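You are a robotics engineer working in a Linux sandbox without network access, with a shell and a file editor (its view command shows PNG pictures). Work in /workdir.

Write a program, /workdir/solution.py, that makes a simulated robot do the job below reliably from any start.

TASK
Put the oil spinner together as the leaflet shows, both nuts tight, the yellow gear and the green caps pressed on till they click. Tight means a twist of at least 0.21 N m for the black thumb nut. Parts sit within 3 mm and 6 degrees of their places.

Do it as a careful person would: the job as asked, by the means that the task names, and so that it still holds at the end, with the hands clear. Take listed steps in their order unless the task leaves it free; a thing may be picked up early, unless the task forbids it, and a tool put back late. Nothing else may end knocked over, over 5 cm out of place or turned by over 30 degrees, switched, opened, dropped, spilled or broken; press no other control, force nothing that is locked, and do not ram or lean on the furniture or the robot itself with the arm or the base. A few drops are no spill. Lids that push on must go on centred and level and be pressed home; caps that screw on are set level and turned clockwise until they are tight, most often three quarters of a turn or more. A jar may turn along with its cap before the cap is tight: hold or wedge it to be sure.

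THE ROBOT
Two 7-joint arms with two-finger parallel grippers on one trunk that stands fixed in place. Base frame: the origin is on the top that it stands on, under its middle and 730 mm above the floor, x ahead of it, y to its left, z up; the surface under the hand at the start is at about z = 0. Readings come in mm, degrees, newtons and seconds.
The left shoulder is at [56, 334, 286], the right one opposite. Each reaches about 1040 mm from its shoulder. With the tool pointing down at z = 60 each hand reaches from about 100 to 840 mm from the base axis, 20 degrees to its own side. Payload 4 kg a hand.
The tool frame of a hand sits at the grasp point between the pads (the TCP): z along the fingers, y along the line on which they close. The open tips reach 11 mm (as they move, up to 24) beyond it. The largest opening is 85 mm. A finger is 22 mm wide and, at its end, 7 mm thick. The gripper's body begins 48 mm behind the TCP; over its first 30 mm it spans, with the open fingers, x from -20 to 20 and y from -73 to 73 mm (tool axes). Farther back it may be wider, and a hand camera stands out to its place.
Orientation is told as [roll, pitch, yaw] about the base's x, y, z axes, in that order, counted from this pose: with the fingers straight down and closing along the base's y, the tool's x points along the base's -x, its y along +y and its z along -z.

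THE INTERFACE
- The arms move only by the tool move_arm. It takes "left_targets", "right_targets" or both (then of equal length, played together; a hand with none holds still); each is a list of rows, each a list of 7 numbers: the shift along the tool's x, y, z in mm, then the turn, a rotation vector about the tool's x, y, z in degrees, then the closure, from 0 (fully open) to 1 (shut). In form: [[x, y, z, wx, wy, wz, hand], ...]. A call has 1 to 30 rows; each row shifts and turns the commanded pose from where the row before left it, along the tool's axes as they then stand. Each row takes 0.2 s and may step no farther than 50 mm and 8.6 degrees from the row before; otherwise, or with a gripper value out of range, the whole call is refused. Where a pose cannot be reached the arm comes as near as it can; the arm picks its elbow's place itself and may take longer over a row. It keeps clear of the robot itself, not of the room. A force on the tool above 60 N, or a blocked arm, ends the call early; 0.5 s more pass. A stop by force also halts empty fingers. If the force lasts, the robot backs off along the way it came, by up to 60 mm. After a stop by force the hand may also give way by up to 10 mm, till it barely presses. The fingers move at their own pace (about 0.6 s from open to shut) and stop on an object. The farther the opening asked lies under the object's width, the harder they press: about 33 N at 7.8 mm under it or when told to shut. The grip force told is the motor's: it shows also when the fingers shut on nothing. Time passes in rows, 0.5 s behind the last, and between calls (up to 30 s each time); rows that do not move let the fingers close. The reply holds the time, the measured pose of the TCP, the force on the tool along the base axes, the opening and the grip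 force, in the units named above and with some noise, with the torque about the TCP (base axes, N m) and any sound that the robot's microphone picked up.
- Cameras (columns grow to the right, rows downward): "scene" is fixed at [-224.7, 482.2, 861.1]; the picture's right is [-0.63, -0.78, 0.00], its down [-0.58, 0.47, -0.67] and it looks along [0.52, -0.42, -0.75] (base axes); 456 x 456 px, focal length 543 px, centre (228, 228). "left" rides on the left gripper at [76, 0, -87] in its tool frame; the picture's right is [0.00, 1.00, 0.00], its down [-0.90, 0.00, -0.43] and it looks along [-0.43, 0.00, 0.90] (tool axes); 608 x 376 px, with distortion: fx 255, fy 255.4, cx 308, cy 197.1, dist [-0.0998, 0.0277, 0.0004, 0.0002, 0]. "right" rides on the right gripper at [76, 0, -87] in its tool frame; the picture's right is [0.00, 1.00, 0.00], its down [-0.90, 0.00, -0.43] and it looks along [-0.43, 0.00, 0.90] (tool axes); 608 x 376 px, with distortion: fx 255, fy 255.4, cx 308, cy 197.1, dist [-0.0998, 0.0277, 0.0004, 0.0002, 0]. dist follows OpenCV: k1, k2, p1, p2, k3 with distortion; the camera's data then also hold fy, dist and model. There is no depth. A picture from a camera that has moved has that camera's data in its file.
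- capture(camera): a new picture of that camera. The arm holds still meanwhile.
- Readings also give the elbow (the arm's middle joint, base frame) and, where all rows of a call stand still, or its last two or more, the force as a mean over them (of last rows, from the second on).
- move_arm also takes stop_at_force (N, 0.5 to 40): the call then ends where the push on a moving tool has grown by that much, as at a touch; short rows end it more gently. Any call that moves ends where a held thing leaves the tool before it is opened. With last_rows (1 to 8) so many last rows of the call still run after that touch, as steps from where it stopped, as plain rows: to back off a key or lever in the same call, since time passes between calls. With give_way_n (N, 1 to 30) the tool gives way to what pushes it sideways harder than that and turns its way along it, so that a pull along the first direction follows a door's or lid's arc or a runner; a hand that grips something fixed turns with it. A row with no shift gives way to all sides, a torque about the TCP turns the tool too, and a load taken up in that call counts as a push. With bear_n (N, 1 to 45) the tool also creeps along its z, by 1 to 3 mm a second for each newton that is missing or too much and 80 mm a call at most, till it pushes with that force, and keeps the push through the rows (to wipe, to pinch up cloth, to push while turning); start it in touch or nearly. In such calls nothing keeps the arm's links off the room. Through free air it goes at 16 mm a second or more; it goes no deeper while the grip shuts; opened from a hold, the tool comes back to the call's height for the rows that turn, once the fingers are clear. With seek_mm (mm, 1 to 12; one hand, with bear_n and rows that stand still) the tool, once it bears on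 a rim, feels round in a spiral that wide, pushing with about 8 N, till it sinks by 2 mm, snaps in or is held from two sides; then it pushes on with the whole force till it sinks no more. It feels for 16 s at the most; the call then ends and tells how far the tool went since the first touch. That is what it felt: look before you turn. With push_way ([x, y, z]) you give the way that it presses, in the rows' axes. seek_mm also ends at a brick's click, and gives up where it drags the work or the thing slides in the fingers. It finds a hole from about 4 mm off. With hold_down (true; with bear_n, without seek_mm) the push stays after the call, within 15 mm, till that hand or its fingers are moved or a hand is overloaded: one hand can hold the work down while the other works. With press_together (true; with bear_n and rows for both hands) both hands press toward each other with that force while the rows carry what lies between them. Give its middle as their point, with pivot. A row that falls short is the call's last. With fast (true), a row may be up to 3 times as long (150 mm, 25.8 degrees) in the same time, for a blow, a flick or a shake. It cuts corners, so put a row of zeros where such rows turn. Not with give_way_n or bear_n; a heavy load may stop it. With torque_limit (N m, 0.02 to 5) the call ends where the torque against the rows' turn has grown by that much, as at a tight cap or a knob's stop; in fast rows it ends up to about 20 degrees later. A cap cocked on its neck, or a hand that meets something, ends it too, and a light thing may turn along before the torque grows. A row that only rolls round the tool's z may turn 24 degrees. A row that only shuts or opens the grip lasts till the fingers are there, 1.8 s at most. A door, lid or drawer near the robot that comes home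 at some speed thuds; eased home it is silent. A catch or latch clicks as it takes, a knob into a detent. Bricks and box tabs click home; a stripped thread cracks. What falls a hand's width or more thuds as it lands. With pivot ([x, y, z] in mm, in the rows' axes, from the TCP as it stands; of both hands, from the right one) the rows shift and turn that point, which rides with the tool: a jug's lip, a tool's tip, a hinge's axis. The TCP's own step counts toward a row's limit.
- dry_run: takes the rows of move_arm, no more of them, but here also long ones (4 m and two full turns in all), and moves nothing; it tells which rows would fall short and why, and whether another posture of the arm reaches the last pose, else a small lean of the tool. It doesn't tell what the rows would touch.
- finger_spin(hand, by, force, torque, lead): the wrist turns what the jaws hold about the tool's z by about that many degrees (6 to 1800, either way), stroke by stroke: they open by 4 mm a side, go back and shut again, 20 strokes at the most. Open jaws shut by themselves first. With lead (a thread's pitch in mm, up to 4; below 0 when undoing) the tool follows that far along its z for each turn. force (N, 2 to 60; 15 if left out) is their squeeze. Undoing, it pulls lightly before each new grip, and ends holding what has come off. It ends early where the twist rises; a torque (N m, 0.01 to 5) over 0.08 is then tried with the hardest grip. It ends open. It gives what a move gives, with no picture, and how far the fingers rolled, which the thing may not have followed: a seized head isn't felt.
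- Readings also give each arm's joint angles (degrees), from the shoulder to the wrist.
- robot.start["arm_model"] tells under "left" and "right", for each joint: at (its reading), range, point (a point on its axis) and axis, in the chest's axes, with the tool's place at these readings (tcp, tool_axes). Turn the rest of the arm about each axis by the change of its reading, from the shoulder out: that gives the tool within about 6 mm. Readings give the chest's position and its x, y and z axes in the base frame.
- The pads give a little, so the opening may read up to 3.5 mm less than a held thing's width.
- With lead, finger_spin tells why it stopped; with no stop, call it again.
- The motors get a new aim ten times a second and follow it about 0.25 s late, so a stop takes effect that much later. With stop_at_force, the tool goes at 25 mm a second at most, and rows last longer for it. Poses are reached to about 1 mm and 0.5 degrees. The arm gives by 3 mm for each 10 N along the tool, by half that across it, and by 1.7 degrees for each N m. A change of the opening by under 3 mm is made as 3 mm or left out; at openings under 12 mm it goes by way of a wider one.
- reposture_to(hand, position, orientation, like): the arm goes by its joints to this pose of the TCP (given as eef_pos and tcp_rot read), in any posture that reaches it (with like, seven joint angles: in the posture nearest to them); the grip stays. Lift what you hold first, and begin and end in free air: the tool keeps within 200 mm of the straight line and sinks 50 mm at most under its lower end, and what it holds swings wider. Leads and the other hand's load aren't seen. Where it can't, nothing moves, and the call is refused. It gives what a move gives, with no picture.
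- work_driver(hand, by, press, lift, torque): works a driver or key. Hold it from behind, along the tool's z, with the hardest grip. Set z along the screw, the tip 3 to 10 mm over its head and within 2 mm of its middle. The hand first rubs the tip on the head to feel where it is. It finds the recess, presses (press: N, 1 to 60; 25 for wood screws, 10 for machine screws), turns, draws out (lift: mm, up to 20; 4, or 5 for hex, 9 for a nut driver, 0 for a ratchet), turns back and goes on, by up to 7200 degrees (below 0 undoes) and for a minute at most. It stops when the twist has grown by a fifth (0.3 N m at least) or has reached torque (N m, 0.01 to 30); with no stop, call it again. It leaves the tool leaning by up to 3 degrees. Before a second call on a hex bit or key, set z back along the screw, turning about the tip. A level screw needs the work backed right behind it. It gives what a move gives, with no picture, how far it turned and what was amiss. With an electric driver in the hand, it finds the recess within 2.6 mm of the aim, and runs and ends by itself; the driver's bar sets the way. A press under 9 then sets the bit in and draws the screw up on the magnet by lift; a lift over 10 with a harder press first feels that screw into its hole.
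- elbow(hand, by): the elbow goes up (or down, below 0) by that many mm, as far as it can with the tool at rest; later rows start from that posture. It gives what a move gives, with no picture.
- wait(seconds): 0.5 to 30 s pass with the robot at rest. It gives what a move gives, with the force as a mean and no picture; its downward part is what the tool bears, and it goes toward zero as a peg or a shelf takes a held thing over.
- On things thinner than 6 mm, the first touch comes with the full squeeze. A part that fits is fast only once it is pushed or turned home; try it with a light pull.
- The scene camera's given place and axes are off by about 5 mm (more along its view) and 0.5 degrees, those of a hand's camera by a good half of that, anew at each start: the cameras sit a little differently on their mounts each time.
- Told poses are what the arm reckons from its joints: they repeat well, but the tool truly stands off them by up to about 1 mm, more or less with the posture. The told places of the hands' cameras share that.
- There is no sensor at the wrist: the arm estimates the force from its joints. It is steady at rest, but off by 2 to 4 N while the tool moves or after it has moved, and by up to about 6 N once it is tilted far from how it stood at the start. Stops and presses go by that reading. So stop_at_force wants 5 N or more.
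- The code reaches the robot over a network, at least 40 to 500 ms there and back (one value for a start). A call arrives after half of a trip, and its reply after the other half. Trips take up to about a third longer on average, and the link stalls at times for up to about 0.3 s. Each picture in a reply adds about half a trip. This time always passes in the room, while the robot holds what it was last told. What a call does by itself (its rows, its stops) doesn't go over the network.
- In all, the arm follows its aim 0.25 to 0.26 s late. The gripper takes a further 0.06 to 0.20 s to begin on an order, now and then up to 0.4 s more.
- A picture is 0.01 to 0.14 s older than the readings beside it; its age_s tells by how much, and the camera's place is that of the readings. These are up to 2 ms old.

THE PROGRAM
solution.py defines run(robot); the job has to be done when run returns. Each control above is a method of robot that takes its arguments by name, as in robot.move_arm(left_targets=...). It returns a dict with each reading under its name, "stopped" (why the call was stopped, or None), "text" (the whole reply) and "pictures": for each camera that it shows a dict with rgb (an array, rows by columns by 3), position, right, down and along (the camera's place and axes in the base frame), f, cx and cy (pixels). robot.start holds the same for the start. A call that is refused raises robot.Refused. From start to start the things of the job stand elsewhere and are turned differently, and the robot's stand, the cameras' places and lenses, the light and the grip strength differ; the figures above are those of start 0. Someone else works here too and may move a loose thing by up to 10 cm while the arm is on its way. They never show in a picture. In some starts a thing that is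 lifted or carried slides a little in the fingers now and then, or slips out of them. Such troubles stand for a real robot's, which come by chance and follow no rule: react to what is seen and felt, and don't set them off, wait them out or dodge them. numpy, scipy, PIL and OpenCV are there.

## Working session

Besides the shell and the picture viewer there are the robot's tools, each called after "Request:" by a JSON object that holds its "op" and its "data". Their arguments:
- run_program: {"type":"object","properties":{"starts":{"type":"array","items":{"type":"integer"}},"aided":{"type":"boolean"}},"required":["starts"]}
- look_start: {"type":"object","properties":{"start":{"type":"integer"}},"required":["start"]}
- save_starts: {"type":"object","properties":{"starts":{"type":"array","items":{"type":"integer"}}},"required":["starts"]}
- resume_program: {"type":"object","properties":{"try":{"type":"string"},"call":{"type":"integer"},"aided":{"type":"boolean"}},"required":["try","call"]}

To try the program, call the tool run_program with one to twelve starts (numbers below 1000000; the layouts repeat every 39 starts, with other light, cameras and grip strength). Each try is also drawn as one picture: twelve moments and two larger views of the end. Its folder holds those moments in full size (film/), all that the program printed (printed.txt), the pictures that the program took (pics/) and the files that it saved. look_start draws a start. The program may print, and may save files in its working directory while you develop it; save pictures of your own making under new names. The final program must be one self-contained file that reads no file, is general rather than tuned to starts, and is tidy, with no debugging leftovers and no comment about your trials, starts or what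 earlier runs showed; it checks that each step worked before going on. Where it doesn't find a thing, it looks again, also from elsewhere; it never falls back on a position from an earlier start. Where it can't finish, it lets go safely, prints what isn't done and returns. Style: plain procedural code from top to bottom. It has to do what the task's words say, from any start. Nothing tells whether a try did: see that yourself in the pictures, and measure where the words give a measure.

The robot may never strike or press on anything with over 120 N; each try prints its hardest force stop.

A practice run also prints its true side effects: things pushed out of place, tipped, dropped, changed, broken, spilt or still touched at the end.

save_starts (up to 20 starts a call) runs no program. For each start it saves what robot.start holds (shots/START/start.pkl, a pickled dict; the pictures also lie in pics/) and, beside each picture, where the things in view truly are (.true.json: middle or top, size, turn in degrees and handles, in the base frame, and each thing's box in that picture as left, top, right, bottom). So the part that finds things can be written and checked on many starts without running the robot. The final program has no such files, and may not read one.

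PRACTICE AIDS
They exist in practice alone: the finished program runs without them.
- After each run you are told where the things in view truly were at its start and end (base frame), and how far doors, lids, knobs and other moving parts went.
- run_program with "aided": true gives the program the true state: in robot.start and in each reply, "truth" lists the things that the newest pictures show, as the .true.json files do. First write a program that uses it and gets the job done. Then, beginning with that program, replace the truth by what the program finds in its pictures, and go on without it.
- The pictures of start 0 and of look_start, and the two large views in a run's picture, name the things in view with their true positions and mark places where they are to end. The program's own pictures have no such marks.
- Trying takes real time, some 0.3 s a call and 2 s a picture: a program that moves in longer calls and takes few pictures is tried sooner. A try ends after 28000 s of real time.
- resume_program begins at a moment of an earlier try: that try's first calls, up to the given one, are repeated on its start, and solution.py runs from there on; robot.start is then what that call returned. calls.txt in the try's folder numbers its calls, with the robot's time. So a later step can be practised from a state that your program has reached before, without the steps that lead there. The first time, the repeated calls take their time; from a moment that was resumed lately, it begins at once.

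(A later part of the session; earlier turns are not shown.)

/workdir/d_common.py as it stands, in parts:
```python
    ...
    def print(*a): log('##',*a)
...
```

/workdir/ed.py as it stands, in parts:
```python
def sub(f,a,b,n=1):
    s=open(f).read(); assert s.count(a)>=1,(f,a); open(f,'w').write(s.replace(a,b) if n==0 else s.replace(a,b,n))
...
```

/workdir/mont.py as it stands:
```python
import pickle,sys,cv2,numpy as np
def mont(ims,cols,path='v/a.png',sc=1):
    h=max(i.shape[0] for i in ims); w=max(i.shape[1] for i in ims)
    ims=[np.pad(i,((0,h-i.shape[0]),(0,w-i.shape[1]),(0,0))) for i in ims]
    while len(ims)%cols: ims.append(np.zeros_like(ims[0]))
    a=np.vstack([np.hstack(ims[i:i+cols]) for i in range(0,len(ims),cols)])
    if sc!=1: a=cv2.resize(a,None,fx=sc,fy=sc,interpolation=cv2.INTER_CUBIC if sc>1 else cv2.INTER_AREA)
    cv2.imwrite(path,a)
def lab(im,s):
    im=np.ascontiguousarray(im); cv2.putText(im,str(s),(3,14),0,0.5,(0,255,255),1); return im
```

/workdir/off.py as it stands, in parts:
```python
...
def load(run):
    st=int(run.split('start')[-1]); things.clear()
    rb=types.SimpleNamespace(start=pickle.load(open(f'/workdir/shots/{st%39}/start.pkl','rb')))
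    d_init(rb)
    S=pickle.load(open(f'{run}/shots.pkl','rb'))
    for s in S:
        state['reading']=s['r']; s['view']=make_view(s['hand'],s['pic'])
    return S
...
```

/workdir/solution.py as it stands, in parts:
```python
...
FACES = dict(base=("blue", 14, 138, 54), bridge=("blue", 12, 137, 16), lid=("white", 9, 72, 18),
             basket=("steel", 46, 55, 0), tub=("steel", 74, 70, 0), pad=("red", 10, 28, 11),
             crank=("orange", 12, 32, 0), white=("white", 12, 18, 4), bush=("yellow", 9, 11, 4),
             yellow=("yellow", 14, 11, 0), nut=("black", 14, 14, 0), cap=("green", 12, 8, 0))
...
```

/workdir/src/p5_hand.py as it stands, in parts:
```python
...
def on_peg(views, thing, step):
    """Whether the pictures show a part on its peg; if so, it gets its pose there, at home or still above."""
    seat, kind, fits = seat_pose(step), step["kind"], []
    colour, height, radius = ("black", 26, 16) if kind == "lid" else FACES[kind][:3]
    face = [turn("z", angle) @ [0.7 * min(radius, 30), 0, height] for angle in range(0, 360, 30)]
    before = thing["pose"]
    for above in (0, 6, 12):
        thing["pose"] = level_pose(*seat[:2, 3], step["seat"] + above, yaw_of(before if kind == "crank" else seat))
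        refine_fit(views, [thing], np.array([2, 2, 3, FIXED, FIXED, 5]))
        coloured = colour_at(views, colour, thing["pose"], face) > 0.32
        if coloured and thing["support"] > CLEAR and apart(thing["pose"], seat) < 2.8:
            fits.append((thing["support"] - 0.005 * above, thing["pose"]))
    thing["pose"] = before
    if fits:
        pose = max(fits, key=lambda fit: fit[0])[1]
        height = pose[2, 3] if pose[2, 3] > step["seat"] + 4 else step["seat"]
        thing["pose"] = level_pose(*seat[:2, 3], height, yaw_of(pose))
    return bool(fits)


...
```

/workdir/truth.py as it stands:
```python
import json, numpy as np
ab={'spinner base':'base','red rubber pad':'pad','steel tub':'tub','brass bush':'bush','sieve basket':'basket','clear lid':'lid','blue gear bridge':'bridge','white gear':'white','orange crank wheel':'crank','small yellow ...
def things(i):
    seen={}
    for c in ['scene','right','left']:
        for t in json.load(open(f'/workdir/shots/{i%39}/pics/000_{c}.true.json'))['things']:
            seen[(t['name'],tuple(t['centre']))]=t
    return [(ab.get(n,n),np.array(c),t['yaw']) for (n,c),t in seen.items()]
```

```bash
cd /workdir && cat src/p6* d_common.py x1.py mk.sh ed.py sim.py simall.sh dbg.py
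```

```text
# ---------------------------------------------------------------- looking for the parts

SURVEY_HEIGHT = 305.0
SURE = 0.36    # the least score of a part that counts as found


def explore(hand, views):
    """Looks down on all of the table on this hand's side, working outward from what is known of it."""
    places = map_points(0)[..., :2]
    own, far = (np.linalg.norm(places - state[name]["shoulder"][:2], axis=-1) for name in (hand, other(hand)))
    untried = (own > 190) & (own < 700)
    wake(hand)
    views += views_from(hand, [ready_pose(hand, yaw) for yaw in (270, 90)])
    while True:
        map_clutter(views)
        room = (state["clutter"] < WALL).astype(np.uint8)
        wanted = np.where(room, 0.5, 0.02 * (cv2.blur(room * 255, (81, 81)) > 0)) * (own < np.minimum(far, 860))
        need = np.max([view["weight"] for view in views], 0) < wanted
        gain = cv2.blur(need.astype(np.float32), (121, 121)) * (untried & state["table"])
        gain *= cv2.distanceTransform(room, cv2.DIST_L2, 5) * CELL > 130
        if gain.max() < 0.2:
            return
        gain /= 1 + np.linalg.norm(places - tool(hand)[:2, 3], axis=-1) / 600
        place = places[np.unravel_index(gain.argmax(), MAP_SIZE)]
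        untried &= np.linalg.norm(places - place, axis=-1) > 120
        views += views_from(hand, [view_pose(hand, np.append(place, SURVEY_HEIGHT), yaw_of(tool(hand)))])


def survey():
    views = []
    for hand in sorted(HANDS, key=lambda hand: state[hand]["parked"]):
        explore(hand, views)
    return views


def look_round(pose):
    """Views of a place from three sides."""
    point = np.append(pose[:2, 3], SURVEY_HEIGHT - 25)
    for hand in nearest_hands(pose):
        poses = [view_pose(hand, point, yaw_of(tool(hand)) + yaw, 110) for yaw in (0, 120, 240)]
        if sum(pose is not None for pose in poses) >= 2:
            return views_from(hand, poses)
    return []


def locate(thing, views, places, least):
    """Puts a lost part where the pictures suggest; it counts as found if they show it well enough."""
    score, pose = best_match(views, thing["kind"], places) if views else (0.0, None)
    if score > 0.15:
        if thing["kind"] == "base" and any(part["step"] for part in things) and pose[:2, 0] @ thing["pose"][:2, 0] < 0:
            pose = pose @ level_pose(0, 0, 0, 180)
        place_thing(thing, pose)
    thing["lost"] = score < least


def find_again(thing, step):
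    """Looks for a lost part on its peg, round the place where it was last, and then all over the table."""
    if step and step["kind"] == thing["kind"] and apart(thing["pose"], seat_pose(step)) < 70:
        thing["lost"] = not on_peg(inspect(nearest_hands(seat_pose(step))[0], step["x"]), thing, step)
    if thing["lost"]:
        locate(thing, look_round(thing["pose"]), floors(), SURE)
    if thing["lost"]:
        views = survey()
        locate(thing, views, floors(), SURE)
        if thing["lost"]:
            locate(thing, look_round(thing["pose"]), floors(), 0.6 * SURE)
        map_clutter(views)
    if thing["lost"]:
        raise Trouble(f"the {NAMES[thing['kind']]} cannot be found")


def find_parts():
    """Maps the table and finds every part on it."""
    views = survey()
    things.clear()
    for kind in FACES:
        for _ in range(COUNT[kind]):
            things.append(dict(kind=kind, pose=level_pose(300, 0), step=None, lost=True, fast=False))
            locate(things[-1], views, floors()[:1], SURE)
    for thing in things:
        if thing["lost"]:
            find_again(thing, None)
    map_clutter(views)
    state["mapped"] = True


# ---------------------------------------------------------------- the job

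def work_on(step):
    """Tries a step till it is done; each new try starts from free air, with lost parts found and other holds."""
    for attempt in range(8):
        state["whim"] = min(attempt, 4)
        try:
            if attempt:
                recover(step)
            if not state["mapped"]:
                find_parts()
            for thing in things:
                if thing["lost"]:
                    find_again(thing, step)
            if step is STEPS[0] and attempt < 4:
                clear_base()
            do_step(step)
            return True
        except Trouble as trouble:
            print(f"{NAMES[step['kind']]}: {trouble}")
    return False


def withdraw(step):
    """Lets go of what is held and stands both arms clear."""
    for action in (lambda: recover(step), lambda: park("left"), lambda: park("right")):
        try:
            action()
        except Trouble as trouble:
            print(trouble)


def run(robot):
    things.clear()
    state.update({"robot": robot, "reading": robot.start, "held": None, "heard": "", "inspected by": None,
                  "mapped": False, "clutter": np.zeros(MAP_SIZE, np.float32), "table": np.zeros(MAP_SIZE, bool),
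                  "whim": 0, "dice": np.random.default_rng(0)})
    read_arms()
    left = list(STEPS)
    while left and work_on(left[0]):
        left.pop(0)
    withdraw((left or STEPS)[0])
    print("Not put on: " + ", ".join(NAMES[step["kind"]] for step in left) if left else "The oil spinner is together.")


# ---- dev only
import pickle, time, builtins
AB={'spinner base':'base','red rubber pad':'pad','steel tub':'tub','brass bush':'bush','sieve basket':'basket','clear lid':'lid','blue gear bridge':'bridge','white gear':'white','orange crank wheel':'crank','small yellow gear':'yellow','black thumb nut':'nut','green axle cap':'cap','leaflet':'leaf'}
SHOTS=[]; DEV=dict(log=None,n=0)
def d_init(robot):
    state.update(robot=robot, reading=robot.start, held=None, clutter=np.zeros(MAP_SIZE,np.float32), table=np.zeros(MAP_SIZE,bool), whim=0.0, heard='', dice=np.random.default_rng(0))
    state['inspected by']=None; read_arms()
def d_truth(tr):
    for t in tr:
        k=AB.get(t['name'])
        if k in SHAPES:
            p=level_pose(t['centre'][0],t['centre'][1],t['foot_top_z'][0],t['yaw'])
            if not any(x['kind']==k and (COUNT[k]==1 or apart(x['pose'],p)<5) for x in things): things.append(dict(kind=k,pose=p,step=None,lost=False,fast=False))
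        elif k=='leaf': state['leaf']=t['centre']
def d_stub(lx,ly):
    X,Y=np.meshgrid(MAP_LOW[0]+CELL*np.arange(MAP_SIZE[0]),MAP_LOW[1]+CELL*np.arange(MAP_SIZE[1]),indexing='ij')
    dx=lx-634; room=(X>-110+dx)&(X<745+dx)&(Y<ly+510)&(Y>ly-1190)
    ob=(X>lx-112)&(abs(Y-ly)<215)|(Y<ly-440)&(X>200+dx)
    inside=cv2.distanceTransform((ob|~room).astype(np.uint8),cv2.DIST_L2,5)*CELL
    state['clutter']=np.select([~room,inside>0],[WALL,np.minimum(60+1.8*inside,270)]).astype(np.float32); state['table']=(inside==0)&~under_robot()
def log(*a):
    if DEV['log']: builtins.print(*a,file=DEV['log'],flush=True)
def d_hook():
    global command, look, print
    DEV['log']=open('log.txt','w'); _command=command; _look=look
    def print(*a): log('##',*a)
    def command(name,**k):
        import sys
        r=_command(name,**k); DEV['n']+=1; DEV['last']=r
        h=k.get('hand') or ('left' if 'left_targets' in k else 'right')
        f=sys._getframe(1); st=[]
        while f and len(st)<4: st.append(f.f_code.co_name); f=f.f_back
        st=[s for s in st if s not in('send_rows','look','_look')]
        if name!='capture':
            extra=[l for l in r['text'].split('\n') if not l.startswith(('t:','left_','right_','chest')) and 'joints allow' not in l]
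            if (extra and st[0]!='raise_elbow') or st[0] not in('follow','raise_elbow','reposture') and not(st[0]=='set_fingers' and r[h+'_grasp_force']<3 and not state['held']):
                log(DEV['n'],'t%.0f'%r['t'],'/'.join(st[:2]),h[0],r[h+'_eef_pos'],'F',r[h+'_force'],'op',r[h+'_opening'],r[h+'_grasp_force'],('z=%.1f'%held_pose(h)[2,3] if state['held'] else ''),[e.replace('the force on the tool changed by as much as was asked; the commanded pose now lies on the row\'s line, as far along as the tool got','FORCE')[:200] for e in extra] or '')
        return r
    def look(cam):
        import sys
        v=_look(cam); r=DEV['last']; tag=sys._getframe(1).f_code.co_name
        SHOTS.append(dict(tag=tag,n=DEV['n'],hand=cam,pic=r['pictures'][cam],r={k:x for k,x in state['reading'].items() if k not in('pictures','text','arm_model','truth')},truth=r.get('truth'),things=pickle.loads(pickle.dumps(things)),held=state['held'] and state['held']['kind'],mounts={h:state[h]['mount'].copy() for h in HANDS}))
        if state['held'] and r.get('truth'):
            k=state['held']['kind']; p=held_pose(cam)
            c=[t for t in r['truth'] if AB.get(t['name'])==k]
            if c:
                t=min(c,key=lambda t:np.hypot(*(t['centre'][:2]-p[:2,3])))
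                log('     true-believed',k,((np.array([*t['centre'][:2],t['foot_top_z'][0]])-p[:3,3])@tool(cam)[:3,:3]).round(1),'tilt',t['tilt'])
        return v
def d_dump(): pickle.dump(SHOTS,open('shots.pkl','wb'))

def d_hook2():
    global on_peg, check_hold, inspect, refine_fit, locate, do_step, colour_at, take, best_match
    _sh,_ch,_in,_rf,_lo,_ds,_ca,_tk,_bm=on_peg,check_hold,inspect,refine_fit,locate,do_step,colour_at,take,best_match
    def refine_fit(views,group,*a,**k):
        _rf(views,group,*a,**k); DEV['fit'].append((group[0]['pose'].copy(),group[0]['support']))
    def colour_at(*a):
        DEV['col']=_ca(*a); return DEV['col']
    def tr(kind,pose):
        c=[t for s in SHOTS[-25:] for t in (s['truth'] or []) if AB.get(t['name'])==kind]
        if COUNT[kind]==2: c=sorted(c[::-1][:8 if len(SHOTS)>45 else None],key=lambda t:np.hypot(*(t['centre'][:2]-pose[:2,3])))[:1]
        return [(t['centre'][:2],t['foot_top_z'][0],t['yaw'],t['tilt']) for t in c[-1:]]
    def on_peg(views,thing,step):
        DEV['fit']=[]; DEV['col']=-1; ok=_sh(views,thing,step)
        log('   HOME',thing['kind'],ok,thing['pose'][2,3].round(1),[(round(s,2),(p[:3,3]-seat_pose(step)[:3,3]).round(1).tolist()) for p,s in DEV['fit']],'col %.2f'%DEV['col'],tr(thing['kind'],thing['pose'])); return ok
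    def check_hold(hand,view):
        p0=held_pose(hand); DEV['fit']=[]; R=tool(hand)[:3,:3]
        try: _ch(hand,view)
        finally: log('     seen-believed',[(round(s,2),((p[:3,3]-p0[:3,3])@R).round(1).tolist()) for p,s in DEV['fit']],'used',((held_pose(hand)[:3,3]-p0[:3,3])@R).round(1))
    def inspect(hand,x):
        v=_in(hand,x); log('   INSPECT',hand,[(t['pose'][:2,3].round(1).tolist(),round(yaw_of(t['pose']),2),round(t['support'],2)) for t in things if t['kind']=='base' or t['kind']=='bridge' and t['step']]); return v
    def best_match(*a):
        DEV['bm']=_bm(*a); return DEV['bm']
    def locate(thing,views,places,least):
        DEV['bm']=(0,None); _lo(thing,views,places,least); log('LOCATE',thing['kind'],'%.2f'%DEV['bm'][0],thing['pose'][:3,3].round().tolist(),round(yaw_of(thing['pose'])),tr(thing['kind'],thing['pose']))
    def do_step(step): log('== STEP',step['kind']); _ds(step)
    def take(thing,way): log('TAKE',thing['kind'],way[1],'cost %.1f'%way[0],'tilt %.0f'%np.degrees(np.arccos(min(1,-way[2][2,2])))); _tk(thing,way)
    DEV['fit']=[]
_run=run
def run(robot):
    d_hook(); d_hook2()
    try: _run(robot)
    except Exception as e:
        import traceback; log('CRASH',traceback.format_exc()[-900:])
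    finally: d_dump()
#!/bin/sh
cd /workdir && cat src/p*.py d_common.py $1 > solution.py && python3 -m py_compile solution.py
def sub(f,a,b,n=1):
    s=open(f).read(); assert s.count(a)>=1,(f,a); open(f,'w').write(s.replace(a,b) if n==0 else s.replace(a,b,n))
def cut(f,a,b,new):
    s=open(f).read(); i=s.index(a); j=s.index(b,i) if b else len(s); open(f,'w').write(s[:i]+new+s[j:])
p0,p1,p2,p3,p4,p5,p6=['/workdir/src/'+x for x in('p0_head.py','p1_arm.py','p2_see.py','p3_find.py','p4_plan.py','p5_hand.py','p6_run.py')]
# kinematic dry run of the planner over all layouts
exec(open('off.py').read())
import json,time
class Fake:
    class Refused(Exception): pass
def fake_command(name,**k):
    r=state['reading']; r.update(stopped=None,text='')
    h=k.get('hand') or ('left' if 'left_targets' in k else 'right'); P=tool(h)
    if name=='move_arm':
        for row in k[h+'_targets']:
            P=P@nudge(np.array(row[:6])); w=85*(1-row[6])
        r[h+'_opening']=max(w,GRIPS[FK['k']][0]) if w<GRIPS[FK['k']][0] else w; r[h+'_grasp_force']=25
    elif name=='reposture_to': P=make_pose(k['position'],turn('xyz',k['orientation'])@TOOL_DOWN)
    r[h+'_eef_pos']=P[:3,3]; r[h+'_tcp_rot']=Rotation.from_matrix(P[:3,:3]@TOOL_DOWN).as_euler('xyz',degrees=True)
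    j,e,w=postures(h,P[None]); r[h+'_elbow']=e[0]; r[h+'_joint angles']=j[0]
    return r
FK={'k':'pad'}
command=fake_command; look=lambda c:None; measure=lambda *a:None; check_hold=lambda *a:None
def refine_fit(views,group,*a,**k):
    for t in group: t['support']=0.7
_take=take
def take(thing,way):
    FK['k']=thing['kind']; tilt=np.degrees(np.arccos(-way[2][2,2])); OUT.append('%s:%s%.0f%s'%(thing['kind'],way[1][0],way[0],'/t%d'%round(tilt) if tilt>1 else '')); _take(thing,way)
_sd=set_down
def set_down(h,p): OUT[-1]+='>(%d,%d)'%tuple(p[:2,3]); _sd(h,p)
def lower(hand,depth,step=1.5,force=6):
    follow(hand,[shifted(tool(hand),z=-(depth-(10 if step==2.0 else 5 if step==1.5 else 0)))]); return False
print=lambda *a:None
def setup(i):
    things.clear(); rb=Fake(); rb.start=pickle.load(open(f'shots/{i}/start.pkl','rb')); d_init(rb); state['reading']=dict(rb.start)
    for c in ['scene','right','left']: d_truth(json.load(open(f'shots/{i}/pics/000_{c}.true.json'))['things'])
    L=state.pop('leaf',None) or {9:(634,610),12:(634,610),20:(634,10),22:(634,210)}[i]; d_stub(*L[:2])
def on_peg(views,thing,step): thing['pose']=seat_pose(step); thing['fast']=True; return True
def screw_down(hand,thing,step): set_fingers(hand,44); rise(hand,25)
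search_fit=lambda *a:None
if __name__=='__main__':
  for i in map(int,sys.argv[1:]):
    setup(i); OUT=[]; t0=time.time()
    try:
        cl=state['clutter']; state['clutter']=0*cl
        for h in HANDS: park(h)
        state['clutter']=cl; clear_base(); OUT.append('|')
        for step in STEPS:
            if not any(t['kind']==step['kind'] and not t['step'] for t in things): OUT.append('NO-'+step['kind']); continue
            do_step(step)
        for h in HANDS: park(h)
    except Trouble as e: OUT.append('FAIL '+str(e))
    builtins.print(i,'%.0fs'%(time.time()-t0),' '.join(OUT),flush=True)
cd /workdir; (python3 sim.py $(seq 0 2 38) > v/s1.txt 2>&1 &  python3 sim.py $(seq 1 2 37) > v/s2.txt 2>&1; wait) ; cat v/s1.txt v/s2.txt | sort -n > v/s.txt
python3 - <<'P'
import re
for l in open('/workdir/v/s.txt'):
    print(re.sub(r' \w+:[lr][0-4](?= |$)','',l.strip())[:300])
P
src=open('sim.py').read().replace("__name__=='__main__'","False"); exec(src)
_pr=plan_route
def why(hand,poses,points):
    j,e,w=postures(hand,poses); r=reachable(hand,poses,points,1.0); b=np.where(~r)[0]
    return 'bad %s of %d'%((b[0],b[-1]),len(r))+str(j[b[len(b)//2]].round())+str(poses[b[len(b)//2],:3,3].round()) if len(b) else 'ok'
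import inspect as I
code=open('src/p1_arm.py').read(); code=code[code.index('def plan_route'):code.index('def command')].replace('def plan_route','def plan_dbg').replace("        cost = up.mean()","        builtins.print('  ',bulge,lack.max().round(),why(hand,poses,points))\n        cost = up.mean()")
exec(code)
def plan_route(hand,start,goal,points,heights):
    r=_pr(hand,start,goal,points,heights)
    if r is None:
        builtins.print('NO ROUTE',hand,start[:3,3].round(),round(yaw_of(start)),goal[:3,3].round(),round(yaw_of(goal))); plan_dbg(hand,start,goal,points,heights)
    return r
exec(src[src.index('if False'):].replace('if False','if True'))
```

```bash
cd /workdir && python3 - <<'P'
from ed import *
sub(p5,'''    colour, height, radius = ("black", 26, 16) if kind == "lid" else FACES[kind][:3]''','''    colour, height, radius, least = ("black", 26, 16, 0.75) if kind == "lid" else (*FACES[kind][:3], 0.32)''')
sub(p5,'face) > 0.32','face) > least')
P
./mk.sh x1.py && wc solution.py
```

```text
 1711  9939 82647 solution.py
```

Request:
{"op": "run_program", "data": {"starts": [0,1,3], "aided": true}}

```text
start 0: the program ran to its end; ended at 1370 s after 656 calls; force stops 0; side effects: none; picture: runs/022_start0/film.png
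truly, at the start (base frame, mm): spinner base middle [312.0, 24.0, 77.0], turned -89.0 degrees; red rubber pad middle [222.0, -201.0, 5.0], turned 47.0 degrees; steel tub middle [297.0, 314.0, 37.0], turned 72.0 degrees; brass bush middle [200.0, -94.0, 5.0], turned -28.0 degrees; sieve basket middle [486.0, 345.0, 50.0], turned 106.0 degrees; clear lid middle [431.0, -299.0, 13.0], turned 8.0 degrees; blue gear bridge middle [409.0, 18.0, 19.0], turned -90.0 degrees; white gear middle [140.0, 57.0, 6.0], turned -161.0 degrees; orange crank wheel middle [200.0, -327.0, 23.0], turned 20.0 degrees; small yellow gear middle [492.0, 63.0, 12.0], turned -114.0 degrees; black thumb nut middle [153.0, 178.0, 8.0], turned -109.0 degrees; black thumb nut middle [452.0, 196.0, 8.0], turned -67.0 degrees; green axle cap middle [218.0, 117.0, 9.0], turned -2.0 degrees; green axle cap middle [498.0, -91.0, 9.0], turned 94.0 degrees; leaflet middle [634.0, 10.0, 133.0], turned -90.0 degrees
truly, at the end (base frame, mm): spinner base middle [312.0, 24.0, 77.0], turned -89.0 degrees; steel tub middle [312.0, 53.0, 61.0], turned -17.0 degrees; sieve basket middle [312.0, 53.0, 100.0], turned 58.0 degrees; clear lid middle [312.0, 53.0, 105.0], turned 76.0 degrees; blue gear bridge middle [313.0, 25.0, 141.0], turned -89.0 degrees; white gear middle [314.0, 24.0, 140.0], turned -145.0 degrees; orange crank wheel middle [315.0, -25.0, 157.0], turned -88.0 degrees; small yellow gear middle [312.0, 53.0, 147.0], turned 154.0 degrees; black thumb nut middle [315.0, -97.0, 142.0], turned -166.0 degrees; black thumb nut middle [309.0, 145.0, 142.0], turned -83.0 degrees; green axle cap middle [314.0, -26.0, 156.0], turned -66.0 degrees; green axle cap middle [313.0, 24.0, 156.0], turned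 -154.0 degrees

start 1: the program ran to its end; ended at 1429 s after 616 calls; force stops 0; side effects: none; picture: runs/022_start1/film.png
truly, at the start (base frame, mm): spinner base middle [286.0, 187.0, 77.0], turned -86.0 degrees; red rubber pad middle [324.0, -53.0, 5.0], turned -48.0 degrees; steel tub middle [203.0, 516.0, 37.0], turned -113.0 degrees; brass bush middle [355.0, -146.0, 5.0], turned 141.0 degrees; sieve basket middle [554.0, 513.0, 50.0], turned 103.0 degrees; clear lid middle [509.0, -97.0, 13.0], turned 172.0 degrees; blue gear bridge middle [405.0, 322.0, 19.0], turned -86.0 degrees; white gear middle [167.0, 63.0, 6.0], turned 115.0 degrees; orange crank wheel middle [218.0, -27.0, 23.0], turned -76.0 degrees; small yellow gear middle [460.0, 20.0, 12.0], turned -84.0 degrees; black thumb nut middle [467.0, 382.0, 8.0], turned 82.0 degrees; black thumb nut middle [487.0, 200.0, 8.0], turned -128.0 degrees; green axle cap middle [487.0, 305.0, 9.0], turned 143.0 degrees; green axle cap middle [427.0, 129.0, 9.0], turned 117.0 degrees; leaflet middle [634.0, 210.0, 133.0], turned -90.0 degrees; pink fried cracker middle [346.0, -280.0, 38.0], turned -90.0 degrees
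truly, at the end (base frame, mm): spinner base middle [286.0, 187.0, 77.0], turned -86.0 degrees; steel tub middle [284.0, 217.0, 61.0], turned -170.0 degrees; sieve basket middle [284.0, 216.0, 100.0], turned 50.0 degrees; clear lid middle [284.0, 217.0, 105.0], turned -172.0 degrees; blue gear bridge middle [287.0, 188.0, 141.0], turned -86.0 degrees; white gear middle [287.0, 187.0, 140.0], turned 105.0 degrees; orange crank wheel middle [291.0, 137.0, 157.0], turned -87.0 degrees; small yellow gear middle [284.0, 216.0, 147.0], turned -115.0 degrees; black thumb nut middle [294.0, 66.0, 142.0], turned -138.0 degrees; black thumb nut middle [277.0, 308.0, 142.0], turned -4.0 degrees; green axle cap middle [287.0, 187.0, 156.0], turned -128.0 degrees; green axle cap middle [290.0, 137.0, 156.0], turned 85.0 degrees

start 3: the program ran to its end; ended at 1746 s after 854 calls; force stops 0; side effects: none; picture: runs/022_start3/film.png
truly, at the start (base frame, mm): spinner base middle [309.0, 195.0, 77.0], turned -89.0 degrees; red rubber pad middle [167.0, -165.0, 5.0], turned -90.0 degrees; steel tub middle [233.0, 522.0, 37.0], turned -87.0 degrees; brass bush middle [109.0, 16.0, 5.0], turned 54.0 degrees; sieve basket middle [418.0, 503.0, 50.0], turned -124.0 degrees; clear lid middle [499.0, -101.0, 13.0], turned 168.0 degrees; blue gear bridge middle [420.0, 212.0, 19.0], turned -90.0 degrees; white gear middle [203.0, -13.0, 6.0], turned 74.0 degrees; orange crank wheel middle [314.0, -31.0, 23.0], turned -178.0 degrees; small yellow gear middle [451.0, 40.0, 12.0], turned -44.0 degrees; black thumb nut middle [193.0, 401.0, 8.0], turned 116.0 degrees; black thumb nut middle [486.0, 363.0, 8.0], turned 24.0 degrees; green axle cap middle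 [175.0, 216.0, 9.0], turned 175.0 degrees; green axle cap middle [161.0, 131.0, 9.0], turned -15.0 degrees; leaflet middle [634.0, 210.0, 133.0], turned -90.0 degrees
truly, at the end (base frame, mm): spinner base middle [309.0, 195.0, 77.0], turned -89.0 degrees; steel tub middle [308.0, 224.0, 61.0], turned -175.0 degrees; sieve basket middle [309.0, 223.0, 100.0], turned 177.0 degrees; clear lid middle [309.0, 224.0, 105.0], turned -176.0 degrees; blue gear bridge middle [309.0, 194.0, 141.0], turned -89.0 degrees; white gear middle [309.0, 193.0, 140.0], turned 52.0 degrees; orange crank wheel middle [311.0, 143.0, 157.0], turned -89.0 degrees; small yellow gear middle [309.0, 223.0, 147.0], turned -73.0 degrees; black thumb nut middle [311.0, 74.0, 142.0], turned 4.0 degrees; black thumb nut middle [307.0, 316.0, 142.0], turned -172.0 degrees; green axle cap middle [175.0, 216.0, 9.0], turned 175.0 degrees; green axle cap middle [390.0, 240.0, 8.0], turned 87.0 degrees
```

```bash
cd /workdir && for s in 0 1 3; do echo "=== $s"; grep -E '^(##|CRASH|TAKE|LOCATE)' runs/022_start$s/log.txt | cut -c1-150; done; echo; awk '/== STEP cap/{f=1} f' runs/022_start3/log.txt | cut -c1-260 | head -70
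```

```text
=== 0
LOCATE base 0.57 [307.0, 25.0, -0.0] -89 [([312.0, 24.0], 0.0, -89.0, 0)]
LOCATE bridge 0.73 [407.0, 17.0, -0.0] -90 [([409.0, 18.0], 0.0, -90.0, 0)]
LOCATE lid 0.91 [430.0, -298.0, -0.0] 0 [([431.0, -299.0], 0.0, 8.0, 0)]
LOCATE basket 0.78 [486.0, 343.0, 0.0] 0 [([486.0, 345.0], 0.0, 106.0, 0)]
LOCATE tub 0.75 [296.0, 312.0, 0.0] 0 [([297.0, 314.0], 0.0, 72.0, 0)]
LOCATE pad 0.87 [223.0, -202.0, -0.0] 0 [([222.0, -201.0], 0.0, 47.0, 0)]
LOCATE crank 0.70 [200.0, -326.0, -0.0] 20 [([200.0, -327.0], 0.0, 20.0, 0)]
LOCATE white 0.75 [138.0, 55.0, -0.0] 0 [([140.0, 57.0], 0.0, -161.0, 0)]
LOCATE bush 0.77 [199.0, -95.0, -0.0] 0 [([200.0, -94.0], 0.0, -28.0, 0)]
LOCATE yellow 0.60 [489.0, 61.0, -0.0] 0 [([492.0, 63.0], 0.0, -114.0, 0)]
LOCATE nut 0.82 [451.0, 193.0, -0.0] 0 [([452.0, 196.0], 0.0, -67.0, 0)]
LOCATE nut 0.82 [151.0, 178.0, 0.0] 0 [([153.0, 178.0], 0.0, -109.0, 0)]
LOCATE cap 0.75 [497.0, -93.0, -0.0] 0 [([498.0, -91.0], 0.0, 94.0, 0)]
LOCATE cap 0.63 [215.0, 115.0, -0.0] 0 [([218.0, 117.0], 0.0, -2.0, 0)]
TAKE bridge right cost 3.2 tilt 0
TAKE pad left cost 0.7 tilt 0
TAKE tub left cost 0.2 tilt 0
TAKE bush left cost 0.6 tilt 0
TAKE basket left cost 0.0 tilt 0
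TAKE lid right cost 1.2 tilt 0
TAKE bridge right cost 1.6 tilt 0
TAKE nut right cost 0.5 tilt 0
TAKE nut right cost 0.5 tilt 0
TAKE yellow right cost 2.2 tilt 0
TAKE white right cost 0.6 tilt 0
TAKE crank left cost 1.3 tilt 0
TAKE cap left cost 5.2 tilt 0
TAKE cap right cost 3.7 tilt 0
## The oil spinner is together.
=== 1
LOCATE base 0.71 [286.0, 188.0, -0.0] -86 [([286.0, 187.0], 0.0, -86.0, 0)]
LOCATE bridge 0.76 [405.0, 323.0, 0.0] -86 [([405.0, 322.0], 0.0, -86.0, 0)]
LOCATE lid 0.92 [510.0, -96.0, 0.0] 0 [([509.0, -97.0], 0.0, 172.0, 0)]
LOCATE basket 0.82 [552.0, 512.0, 0.0] 0 [([554.0, 513.0], 0.0, 103.0, 0)]
LOCATE tub 0.63 [203.0, 517.0, 0.0] 0 [([203.0, 516.0], 0.0, -113.0, 0)]
LOCATE pad 0.81 [323.0, -51.0, -0.0] 0 [([324.0, -53.0], 0.0, -48.0, 0)]
LOCATE crank 0.60 [218.0, -28.0, -0.0] -76 [([218.0, -27.0], 0.0, -76.0, 0)]
LOCATE white 0.85 [168.0, 63.0, -0.0] 0 [([167.0, 63.0], 0.0, 115.0, 0)]
LOCATE bush 0.61 [355.0, -146.0, -0.0] 0 [([355.0, -146.0], 0.0, 141.0, 0)]
LOCATE yellow 0.64 [460.0, 20.0, -0.0] 0 [([460.0, 20.0], 0.0, -84.0, 0)]
LOCATE nut 0.86 [488.0, 201.0, 0.0] 0 [([487.0, 200.0], 0.0, -128.0, 0)]
LOCATE nut 0.82 [466.0, 383.0, 0.0] 0 [([467.0, 382.0], 0.0, 82.0, 0)]
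LOCATE cap 0.84 [487.0, 306.0, -0.0] 0 [([487.0, 305.0], 0.0, 143.0, 0)]
LOCATE cap 0.83 [426.0, 130.0, -0.0] 0 [([427.0, 129.0], 0.0, 117.0, 0)]
TAKE pad right cost 0.1 tilt 0
TAKE tub left cost 1.0 tilt 0
TAKE bush left cost 1.0 tilt 0
TAKE basket left cost 0.0 tilt 0
TAKE lid left cost 0.6 tilt 0
TAKE bridge left cost 0.6 tilt 0
TAKE nut left cost 2.4 tilt 0
TAKE nut left cost 1.2 tilt 0
TAKE yellow left cost 0.6 tilt 0
TAKE white left cost 0.8 tilt 0
TAKE crank left cost 0.2 tilt 0
TAKE cap left cost 3.4 tilt 0
TAKE cap left cost 1.6 tilt 0
## The oil spinner is together.
=== 3
LOCATE base 0.65 [305.0, 197.0, 0.0] -89 [([309.0, 195.0], 0.0, -89.0, 0)]
LOCATE bridge 0.59 [417.0, 214.0, 0.0] -90 [([420.0, 212.0], 0.0, -90.0, 0)]
LOCATE lid 0.83 [498.0, -100.0, 0.0] 0 [([499.0, -101.0], 0.0, 168.0, 0)]
LOCATE basket 0.70 [412.0, 501.0, 0.0] 0 [([418.0, 503.0], 0.0, -124.0, 0)]
LOCATE tub 0.66 [232.0, 525.0, 0.0] 0 [([233.0, 522.0], 0.0, -87.0, 0)]
LOCATE pad 0.70 [171.0, -167.0, -0.0] 0 [([167.0, -165.0], 0.0, -90.0, 0)]
LOCATE crank 0.32 [311.0, -31.0, -0.0] -178 [([314.0, -31.0], 0.0, -178.0, 0)]
LOCATE white 0.65 [203.0, -19.0, -0.0] 0 [([203.0, -13.0], 0.0, 74.0, 0)]
LOCATE bush 0.60 [108.0, 16.0, -0.0] 0 [([109.0, 16.0], 0.0, 54.0, 0)]
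LOCATE yellow 0.52 [453.0, 42.0, -0.0] 0 [([451.0, 40.0], 0.0, -44.0, 0)]
LOCATE nut 0.63 [483.0, 364.0, 0.0] 0 [([486.0, 363.0], 0.0, 24.0, 0)]
LOCATE nut 0.61 [192.0, 401.0, 0.0] 0 [([193.0, 401.0], 0.0, 116.0, 0)]
LOCATE cap 0.66 [163.0, 134.0, -0.0] 0 [([161.0, 131.0], 0.0, -15.0, 0)]
LOCATE cap 0.50 [172.0, 218.0, -0.0] 0 [([175.0, 216.0], 0.0, 175.0, 0)]
LOCATE crank 0.56 [314.0, -31.0, -0.0] -178 [([314.0, -31.0], 0.0, -178.0, 0)]
TAKE bridge left cost 2.1 tilt 0
TAKE pad left cost 0.4 tilt 0
TAKE tub left cost 0.1 tilt 0
TAKE bush left cost 8.2 tilt 20
TAKE bush left cost 4.9 tilt 8
TAKE basket left cost 0.0 tilt 0
TAKE lid left cost 0.5 tilt 0
TAKE bridge left cost 0.4 tilt 0
TAKE nut left cost 1.3 tilt 0
TAKE nut left cost 8.7 tilt 20
TAKE nut left cost 0.7 tilt 0
TAKE yellow left cost 0.7 tilt 0
TAKE white left cost 0.7 tilt 0
TAKE crank left cost 2.4 tilt 0
TAKE cap right cost 2.2 tilt 0
## green cap: the green cap is not where it was
LOCATE cap 0.87 [312.0, 206.0, 146.0] 0 [([311.0, 206.0], 145.0, -3.0, 88)]
TAKE cap right cost 10.7 tilt 0
## green cap: the green cap is not where it was
LOCATE cap 0.16 [658.0, 356.0, -0.0] 0 [([390.0, 240.0], -2.0, 87.0, 90)]
LOCATE cap 0.35 [390.0, 239.0, 0.0] 0 [([390.0, 240.0], -2.0, 87.0, 90)]
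LOCATE cap 0.28 [389.0, 241.0, 0.0] 0 [([390.0, 240.0], -2.0, 87.0, 90)]
## green cap: no hand can take the green cap
## green cap: no hand can take the green cap
## green cap: no hand can take the green cap
## green cap: no hand can take the green cap
## green cap: no hand can take the green cap
## green cap: no hand can take the green cap
## Not put on: green cap, green cap

== STEP cap
   INSPECT right [([308.3, 198.0], -88.28, 0.43), ([309.3, 196.5], -88.28, 0.45)]
TAKE cap right cost 2.2 tilt 0
626 t1333 lower/take r [162.3, 130.6, 31.8] F [-2.5, 0.9, -0.3] op 29.6 0.0  
631 t1337 set_fingers/take r [162.9, 130.7, 28.6] F [-1.2, 2.3, -1.3] op 16.0 23.5  
     true-believed cap [-0.3 -0.4  0.3] tilt 0
     seen-believed [(0.6, [-0.1, 0.0, 0.8]), (0.63, [-1.1, 0.1, 2.7]), (0.67, [-2.1, 0.2, 4.4])] used [-2.1  0.2  4.4]
     true-believed cap [ 1.6 -1.2 -4.8] tilt 1
     seen-believed [(0.85, [-0.7, 0.2, -0.2]), (0.86, [-1.4, 0.2, 0.9]), (0.24, [0.4, 0.0, 8.8])] used [0. 0. 0.]
640 t1350 lower/slide_on r [310.4, 198.0, 188.5] F [-1.9, 0.8, -0.1] op 16.0 23.6 z=155.5 ['stopped in row 13 (right hand): FORCE']
641 t1352 lower/slide_on r [310.1, 198.9, 187.5] F [0.0, 1.4, -0.6] op 16.0 23.3 z=154.5 ['stopped in row 8 (right hand): FORCE']
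642 t1356 lower/put_on r [310.7, 200.7, 182.8] F [-0.7, 3.5, 15.7] op 16.0 23.5 z=149.8 
643 t1358 set_fingers/let_go r [310.5, 200.2, 183.1] F [-1.5, 2.0, -0.1] op 28.1 0.1 z=150.1 
   INSPECT right [([308.7, 197.9], -88.23, 0.46), ([309.8, 197.0], -88.55, 0.49)]
   HOME cap False 149.8 [(0.29, [1.8, 1.0, -2.4]), (0.27, [0.4, 0.9, 6.4]), (0.23, [-0.5, 0.4, 11.3])] col 0.33 [([309.0, 198.0], 173.0, -13.0, 1)]
## green cap: the green cap is not where it was
   INSPECT left [([309.0, 195.2], -88.86, 0.62), ([308.8, 194.2], -88.71, 0.64)]
   HOME cap False 149.8 [(0.27, [0.5, 1.0, -1.0]), (0.22, [-1.0, 0.0, 7.4]), (0.25, [0.1, 0.2, 11.3])] col 0.23 [([311.0, 206.0], 145.0, -3.0, 88)]
LOCATE cap 0.87 [312.0, 206.0, 146.0] 0 [([311.0, 206.0], 145.0, -3.0, 88)]
== STEP cap
   INSPECT right [([308.5, 198.3], -88.27, 0.45), ([310.0, 196.6], -88.32, 0.48)]
TAKE cap right cost 10.7 tilt 0
699 t1451 lower/take r [312.1, 204.3, 177.9] F [-0.6, 1.9, -2.5] op 29.6 0.1  
702 t1454 set_fingers/take r [310.6, 203.9, 174.5] F [-2.3, -1.4, -1.4] op 15.6 22.9  
     true-believed cap [ 2.5 -0.8  1.4] tilt 89
     seen-believed [(0.78, [0.5, 0.2, 1.0]), (0.75, [-0.3, 0.2, 2.3]), (0.22, [-1.5, 0.0, 5.5])] used [0. 0. 0.]
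     true-believed cap [ 2.3 -0.2  1.3] tilt 90
     seen-believed [(0.76, [0.4, 0.3, 1.1]), (0.74, [-0.4, 0.2, 2.5]), (0.31, [0.7, 0.0, 8.9])] used [0. 0. 0.]
711 t1464 lower/slide_on r [310.6, 195.8, 187.4] F [-0.1, 1.3, -0.2] op 15.6 22.4 z=158.9 ['stopped in row 10 (right hand): FORCE']
712 t1466 lower/slide_on r [310.3, 196.7, 186.7] F [-0.2, 1.1, 0.2] op 15.1 22.5 z=158.2 ['stopped in row 7 (right hand): FORCE']
713 t1472 slide_on/put_on r [318.4, 191.4, 184.6] F [0.4, -0.6, 8.0] op 15.1 22.4 z=156.1 ['the right tool went since the first touch: [8.0, -4.9, -2.1]']
714 t1474 lower/slide_on r [317.5, 191.0, 184.5] F [0.9, 0.8, -0.8] op 15.1 22.3 z=156.0 ['stopped in row 6 (right hand): FORCE']
715 t1486 slide_on/put_on r [327.2, 186.4, 178.6] F [-1.3, -1.9, -0.2] op 15.1 22.5 z=150.1 ['the right tool went since the first touch: [10.2, -4.2, -6.0]', 'stopped in row 2 (right hand): it sank and bears again, or is held from two sides; the commanded pose
716 t1490 lower/put_on r [327.4, 186.3, 178.3] F [-4.4, -9.6, 23.0] op 15.1 22.3 z=149.8 
717 t1491 set_fingers/let_go r [329.1, 185.9, 177.4] F [1.3, -0.6, -3.1] op 28.1 0.1 z=148.9 ['heard: thud']
   INSPECT right [([311.0, 197.9], -89.29, 0.44), ([310.7, 194.4], -88.87, 0.46)]
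   HOME cap False 149.8 [(0.12, [0.2, 0.8, -0.1]), (0.16, [1.0, 0.8, 6.7]), (0.17, [-1.1, -0.7, 13.7])] col 0.02 [([310.0, 198.0], 167.0, -14.0, 90)]
## green cap: the green cap is not where it was
   INSPECT left [([309.1, 195.7], -88.94, 0.64), ([308.8, 194.4], -88.75, 0.67)]
   HOME cap False 149.8 [(0.18, [0.3, 0.8, 0.2]), (0.2, [0.2, 0.7, 10.4]), (0.22, [0.2, 0.4, 12.7])] col 0.02 [([390.0, 240.0], -2.0, 87.0, 90)]
LOCATE cap 0.16 [658.0, 356.0, -0.0] 0 [([390.0, 240.0], -2.0, 87.0, 90)]
LOCATE cap 0.35 [390.0, 239.0, 0.0] 0 [([390.0, 240.0], -2.0, 87.0, 90)]
LOCATE cap 0.28 [389.0, 241.0, 0.0] 0 [([390.0, 240.0], -2.0, 87.0, 90)]
== STEP cap
## green cap: no hand can take the green cap
== STEP cap
## green cap: no hand can take the green cap
== STEP cap
## green cap: no hand can take the green cap
== STEP cap
## green cap: no hand can take the green cap
== STEP cap
## green cap: no hand can take the green cap
== STEP cap
## green cap: no hand can take the green cap
## Not put on: green cap, green cap
```

View /workdir/runs/022_start3/film.png

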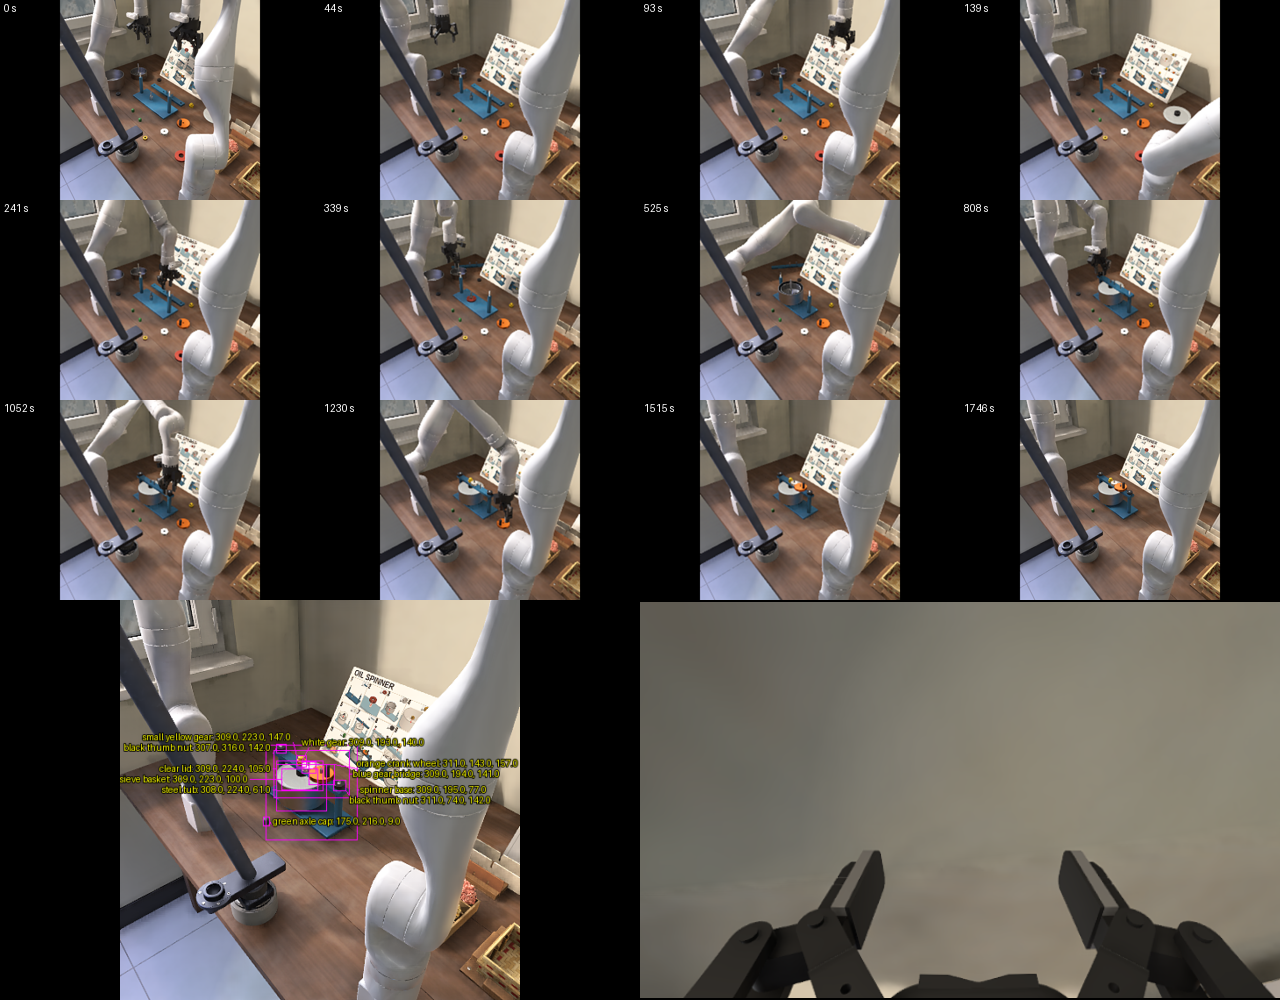

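```bash
cd /workdir && cat off.py; grep -n INSPECT runs/022_start3/log.txt | cut -c1-120 | head -30; python3 - <<'P'
import pickle
import numpy as np
for s in (0,1,3):
    S=pickle.load(open(f'runs/022_start{s}/shots.pkl','rb'))
    last=None
    for i,x in enumerate(S):
        m={h:x['mounts'][h].round(2).tolist() for h in x['mounts']}
        if m!=last: print(s,i,x['tag'],x['n'],m); last=m
P
```

```text
# offline harness
import glob,pickle,sys,types
import numpy as np, cv2
from mont import mont, lab
np.set_printoptions(suppress=True,precision=2,linewidth=170)
import os
for f in sorted(glob.glob('/workdir/src/p*.py'))+['/workdir/d_common.py']: exec(compile(open(f).read(),f,'exec'))
import truth as TR
def load(run):
    st=int(run.split('start')[-1]); things.clear()
    rb=types.SimpleNamespace(start=pickle.load(open(f'/workdir/shots/{st%39}/start.pkl','rb')))
    d_init(rb)
    S=pickle.load(open(f'{run}/shots.pkl','rb'))
    for s in S:
        state['reading']=s['r']; s['view']=make_view(s['hand'],s['pic'])
    return S
def truth_things(S):
    things.clear()
    for s in S:
        if s.get('truth'): d_truth(s['truth'])
    for t in things: t['true']=t['pose'].copy()
def overlay(view,group,c=None,w=70,sc=3):
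    if c is None: c=project(view,carry(group[0]['pose'],[0,0,8.]))
    M=np.array([[sc,0,(w-c[0])*sc],[0,sc,(w-c[1])*sc]],float)
    im=cv2.warpAffine(view['rgb'][...,::-1].astype(np.uint8),M,(2*w*sc,2*w*sc),flags=cv2.INTER_CUBIC)
    for t in group:
        s=scan_edges(view,t,3)
        if s:
            for p in s['pixels']: cv2.circle(im,tuple(np.round((M@[*p,1])*16).astype(int)),14,(0,255,0) if t['kind']!='cap' else (255,0,255),-1,cv2.LINE_AA,4)
    return im

def restore(s):
    things[:]=pickle.loads(pickle.dumps(s['things'])); state['reading']=s['r']
    for h in HANDS: state[h]['mount']=s['mounts'][h]
    state['held']=None
    if s['held']:
        state['held']=t=min((t for t in things if t['kind']==s['held'] and 'in_hand' in t and not t['step']),key=lambda t:0 if COUNT[t['kind']]==1 else -t['pose'][2,3]); t['pose']=held_pose(s['hand'])
def true_of(s,kind): return [(t['centre'],t['foot_top_z'],t['yaw'],t['tilt']) for t in s['truth'] if AB.get(t['name'])==kind]
def replay_survey(S):
    V=[s['view'] for s in S if s['tag']=='views_from' and not s['things']]
    things.clear()
    for n in range(2,len(V)+1): map_clutter(V[:n])
    return V
def map_image(V=[]):
    H=height_map(); im=cv2.applyColorMap(np.clip(H*0.9,0,255).astype(np.uint8),cv2.COLORMAP_JET); im[H==0]=255; im[H>800]=90
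    for v in V:
        i,j=cells(v['tool'][:3,3]); a,b=cells(eye_pose(v)[:3,3]); cv2.circle(im,(int(j),int(i)),6,(0,0,0),-1); cv2.line(im,(int(j),int(i)),(int(b),int(a)),(0,0,0),2)
    return im[::-1,::-1][60:,:]
24:   INSPECT left [([308.9, 194.9], -88.81, 0.67)]
35:   INSPECT left [([309.0, 194.9], -88.83, 0.68)]
48:   INSPECT left [([309.0, 195.3], -88.82, 0.68)]
67:   INSPECT left [([309.0, 195.0], -88.82, 0.68)]
79:   INSPECT left [([309.1, 195.1], -88.83, 0.66)]
92:   INSPECT left [([308.9, 194.7], -88.81, 0.66)]
104:   INSPECT left [([308.9, 195.3], -88.82, 0.63)]
118:   INSPECT left [([309.2, 195.2], -88.89, 0.63), ([308.7, 194.2], -88.65, 0.65)]
139:   INSPECT left [([309.1, 196.5], -88.84, 0.64), ([308.5, 194.3], -88.77, 0.7)]
152:   INSPECT left [([309.1, 195.1], -88.89, 0.65), ([308.7, 194.1], -88.71, 0.63)]
164:   INSPECT left [([309.1, 195.2], -88.86, 0.63), ([308.8, 194.3], -88.77, 0.67)]
176:   INSPECT left [([308.7, 196.1], -89.01, 0.63), ([308.5, 194.2], -88.74, 0.65)]
179:   INSPECT right [([308.3, 198.0], -88.28, 0.43), ([309.3, 196.5], -88.28, 0.45)]
191:   INSPECT right [([308.7, 197.9], -88.23, 0.46), ([309.8, 197.0], -88.55, 0.49)]
194:   INSPECT left [([309.0, 195.2], -88.86, 0.62), ([308.8, 194.2], -88.71, 0.64)]
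198:   INSPECT right [([308.5, 198.3], -88.27, 0.45), ([310.0, 196.6], -88.32, 0.48)]
213:   INSPECT right [([311.0, 197.9], -89.29, 0.44), ([310.7, 194.4], -88.87, 0.46)]
216:   INSPECT left [([309.1, 195.7], -88.94, 0.64), ([308.8, 194.4], -88.75, 0.67)]
0 0 views_from 8 {'left': [0.0, 0.0, 0.0, 0.0, 0.0, 0.0], 'right': [0.0, 0.0, 0.0, 0.0, 0.0, 0.0]}
0 18 take 93 {'left': [0.0, 0.0, 0.0, 0.0, 0.0, 0.0], 'right': [-0.51, 3.45, -4.49, 0.42, -0.07, -0.01]}
0 24 views_from 140 {'left': [2.18, -1.03, 1.12, 0.35, -0.15, -0.12], 'right': [-0.51, 3.45, -4.49, 0.42, -0.07, -0.01]}
1 0 views_from 6 {'left': [0.0, 0.0, 0.0, 0.0, 0.0, 0.0], 'right': [0.0, 0.0, 0.0, 0.0, 0.0, 0.0]}
1 20 views_from 107 {'left': [0.0, 0.0, 0.0, 0.0, 0.0, 0.0], 'right': [-1.99, 2.05, 1.25, 0.03, -0.08, 0.02]}
1 31 views_from 171 {'left': [-1.66, -1.45, 1.38, -0.23, 0.13, 0.1], 'right': [-1.99, 2.05, 1.25, 0.03, -0.08, 0.02]}
3 0 views_from 6 {'left': [0.0, 0.0, 0.0, 0.0, 0.0, 0.0], 'right': [0.0, 0.0, 0.0, 0.0, 0.0, 0.0]}
3 23 take 124 {'left': [-2.28, 1.45, 4.48, 0.0, -0.23, -0.03], 'right': [0.0, 0.0, 0.0, 0.0, 0.0, 0.0]}
3 90 views_from 611 {'left': [-2.28, 1.45, 4.48, 0.0, -0.23, -0.03], 'right': [-2.41, 1.09, -2.19, -0.04, -0.16, -0.02]}
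```

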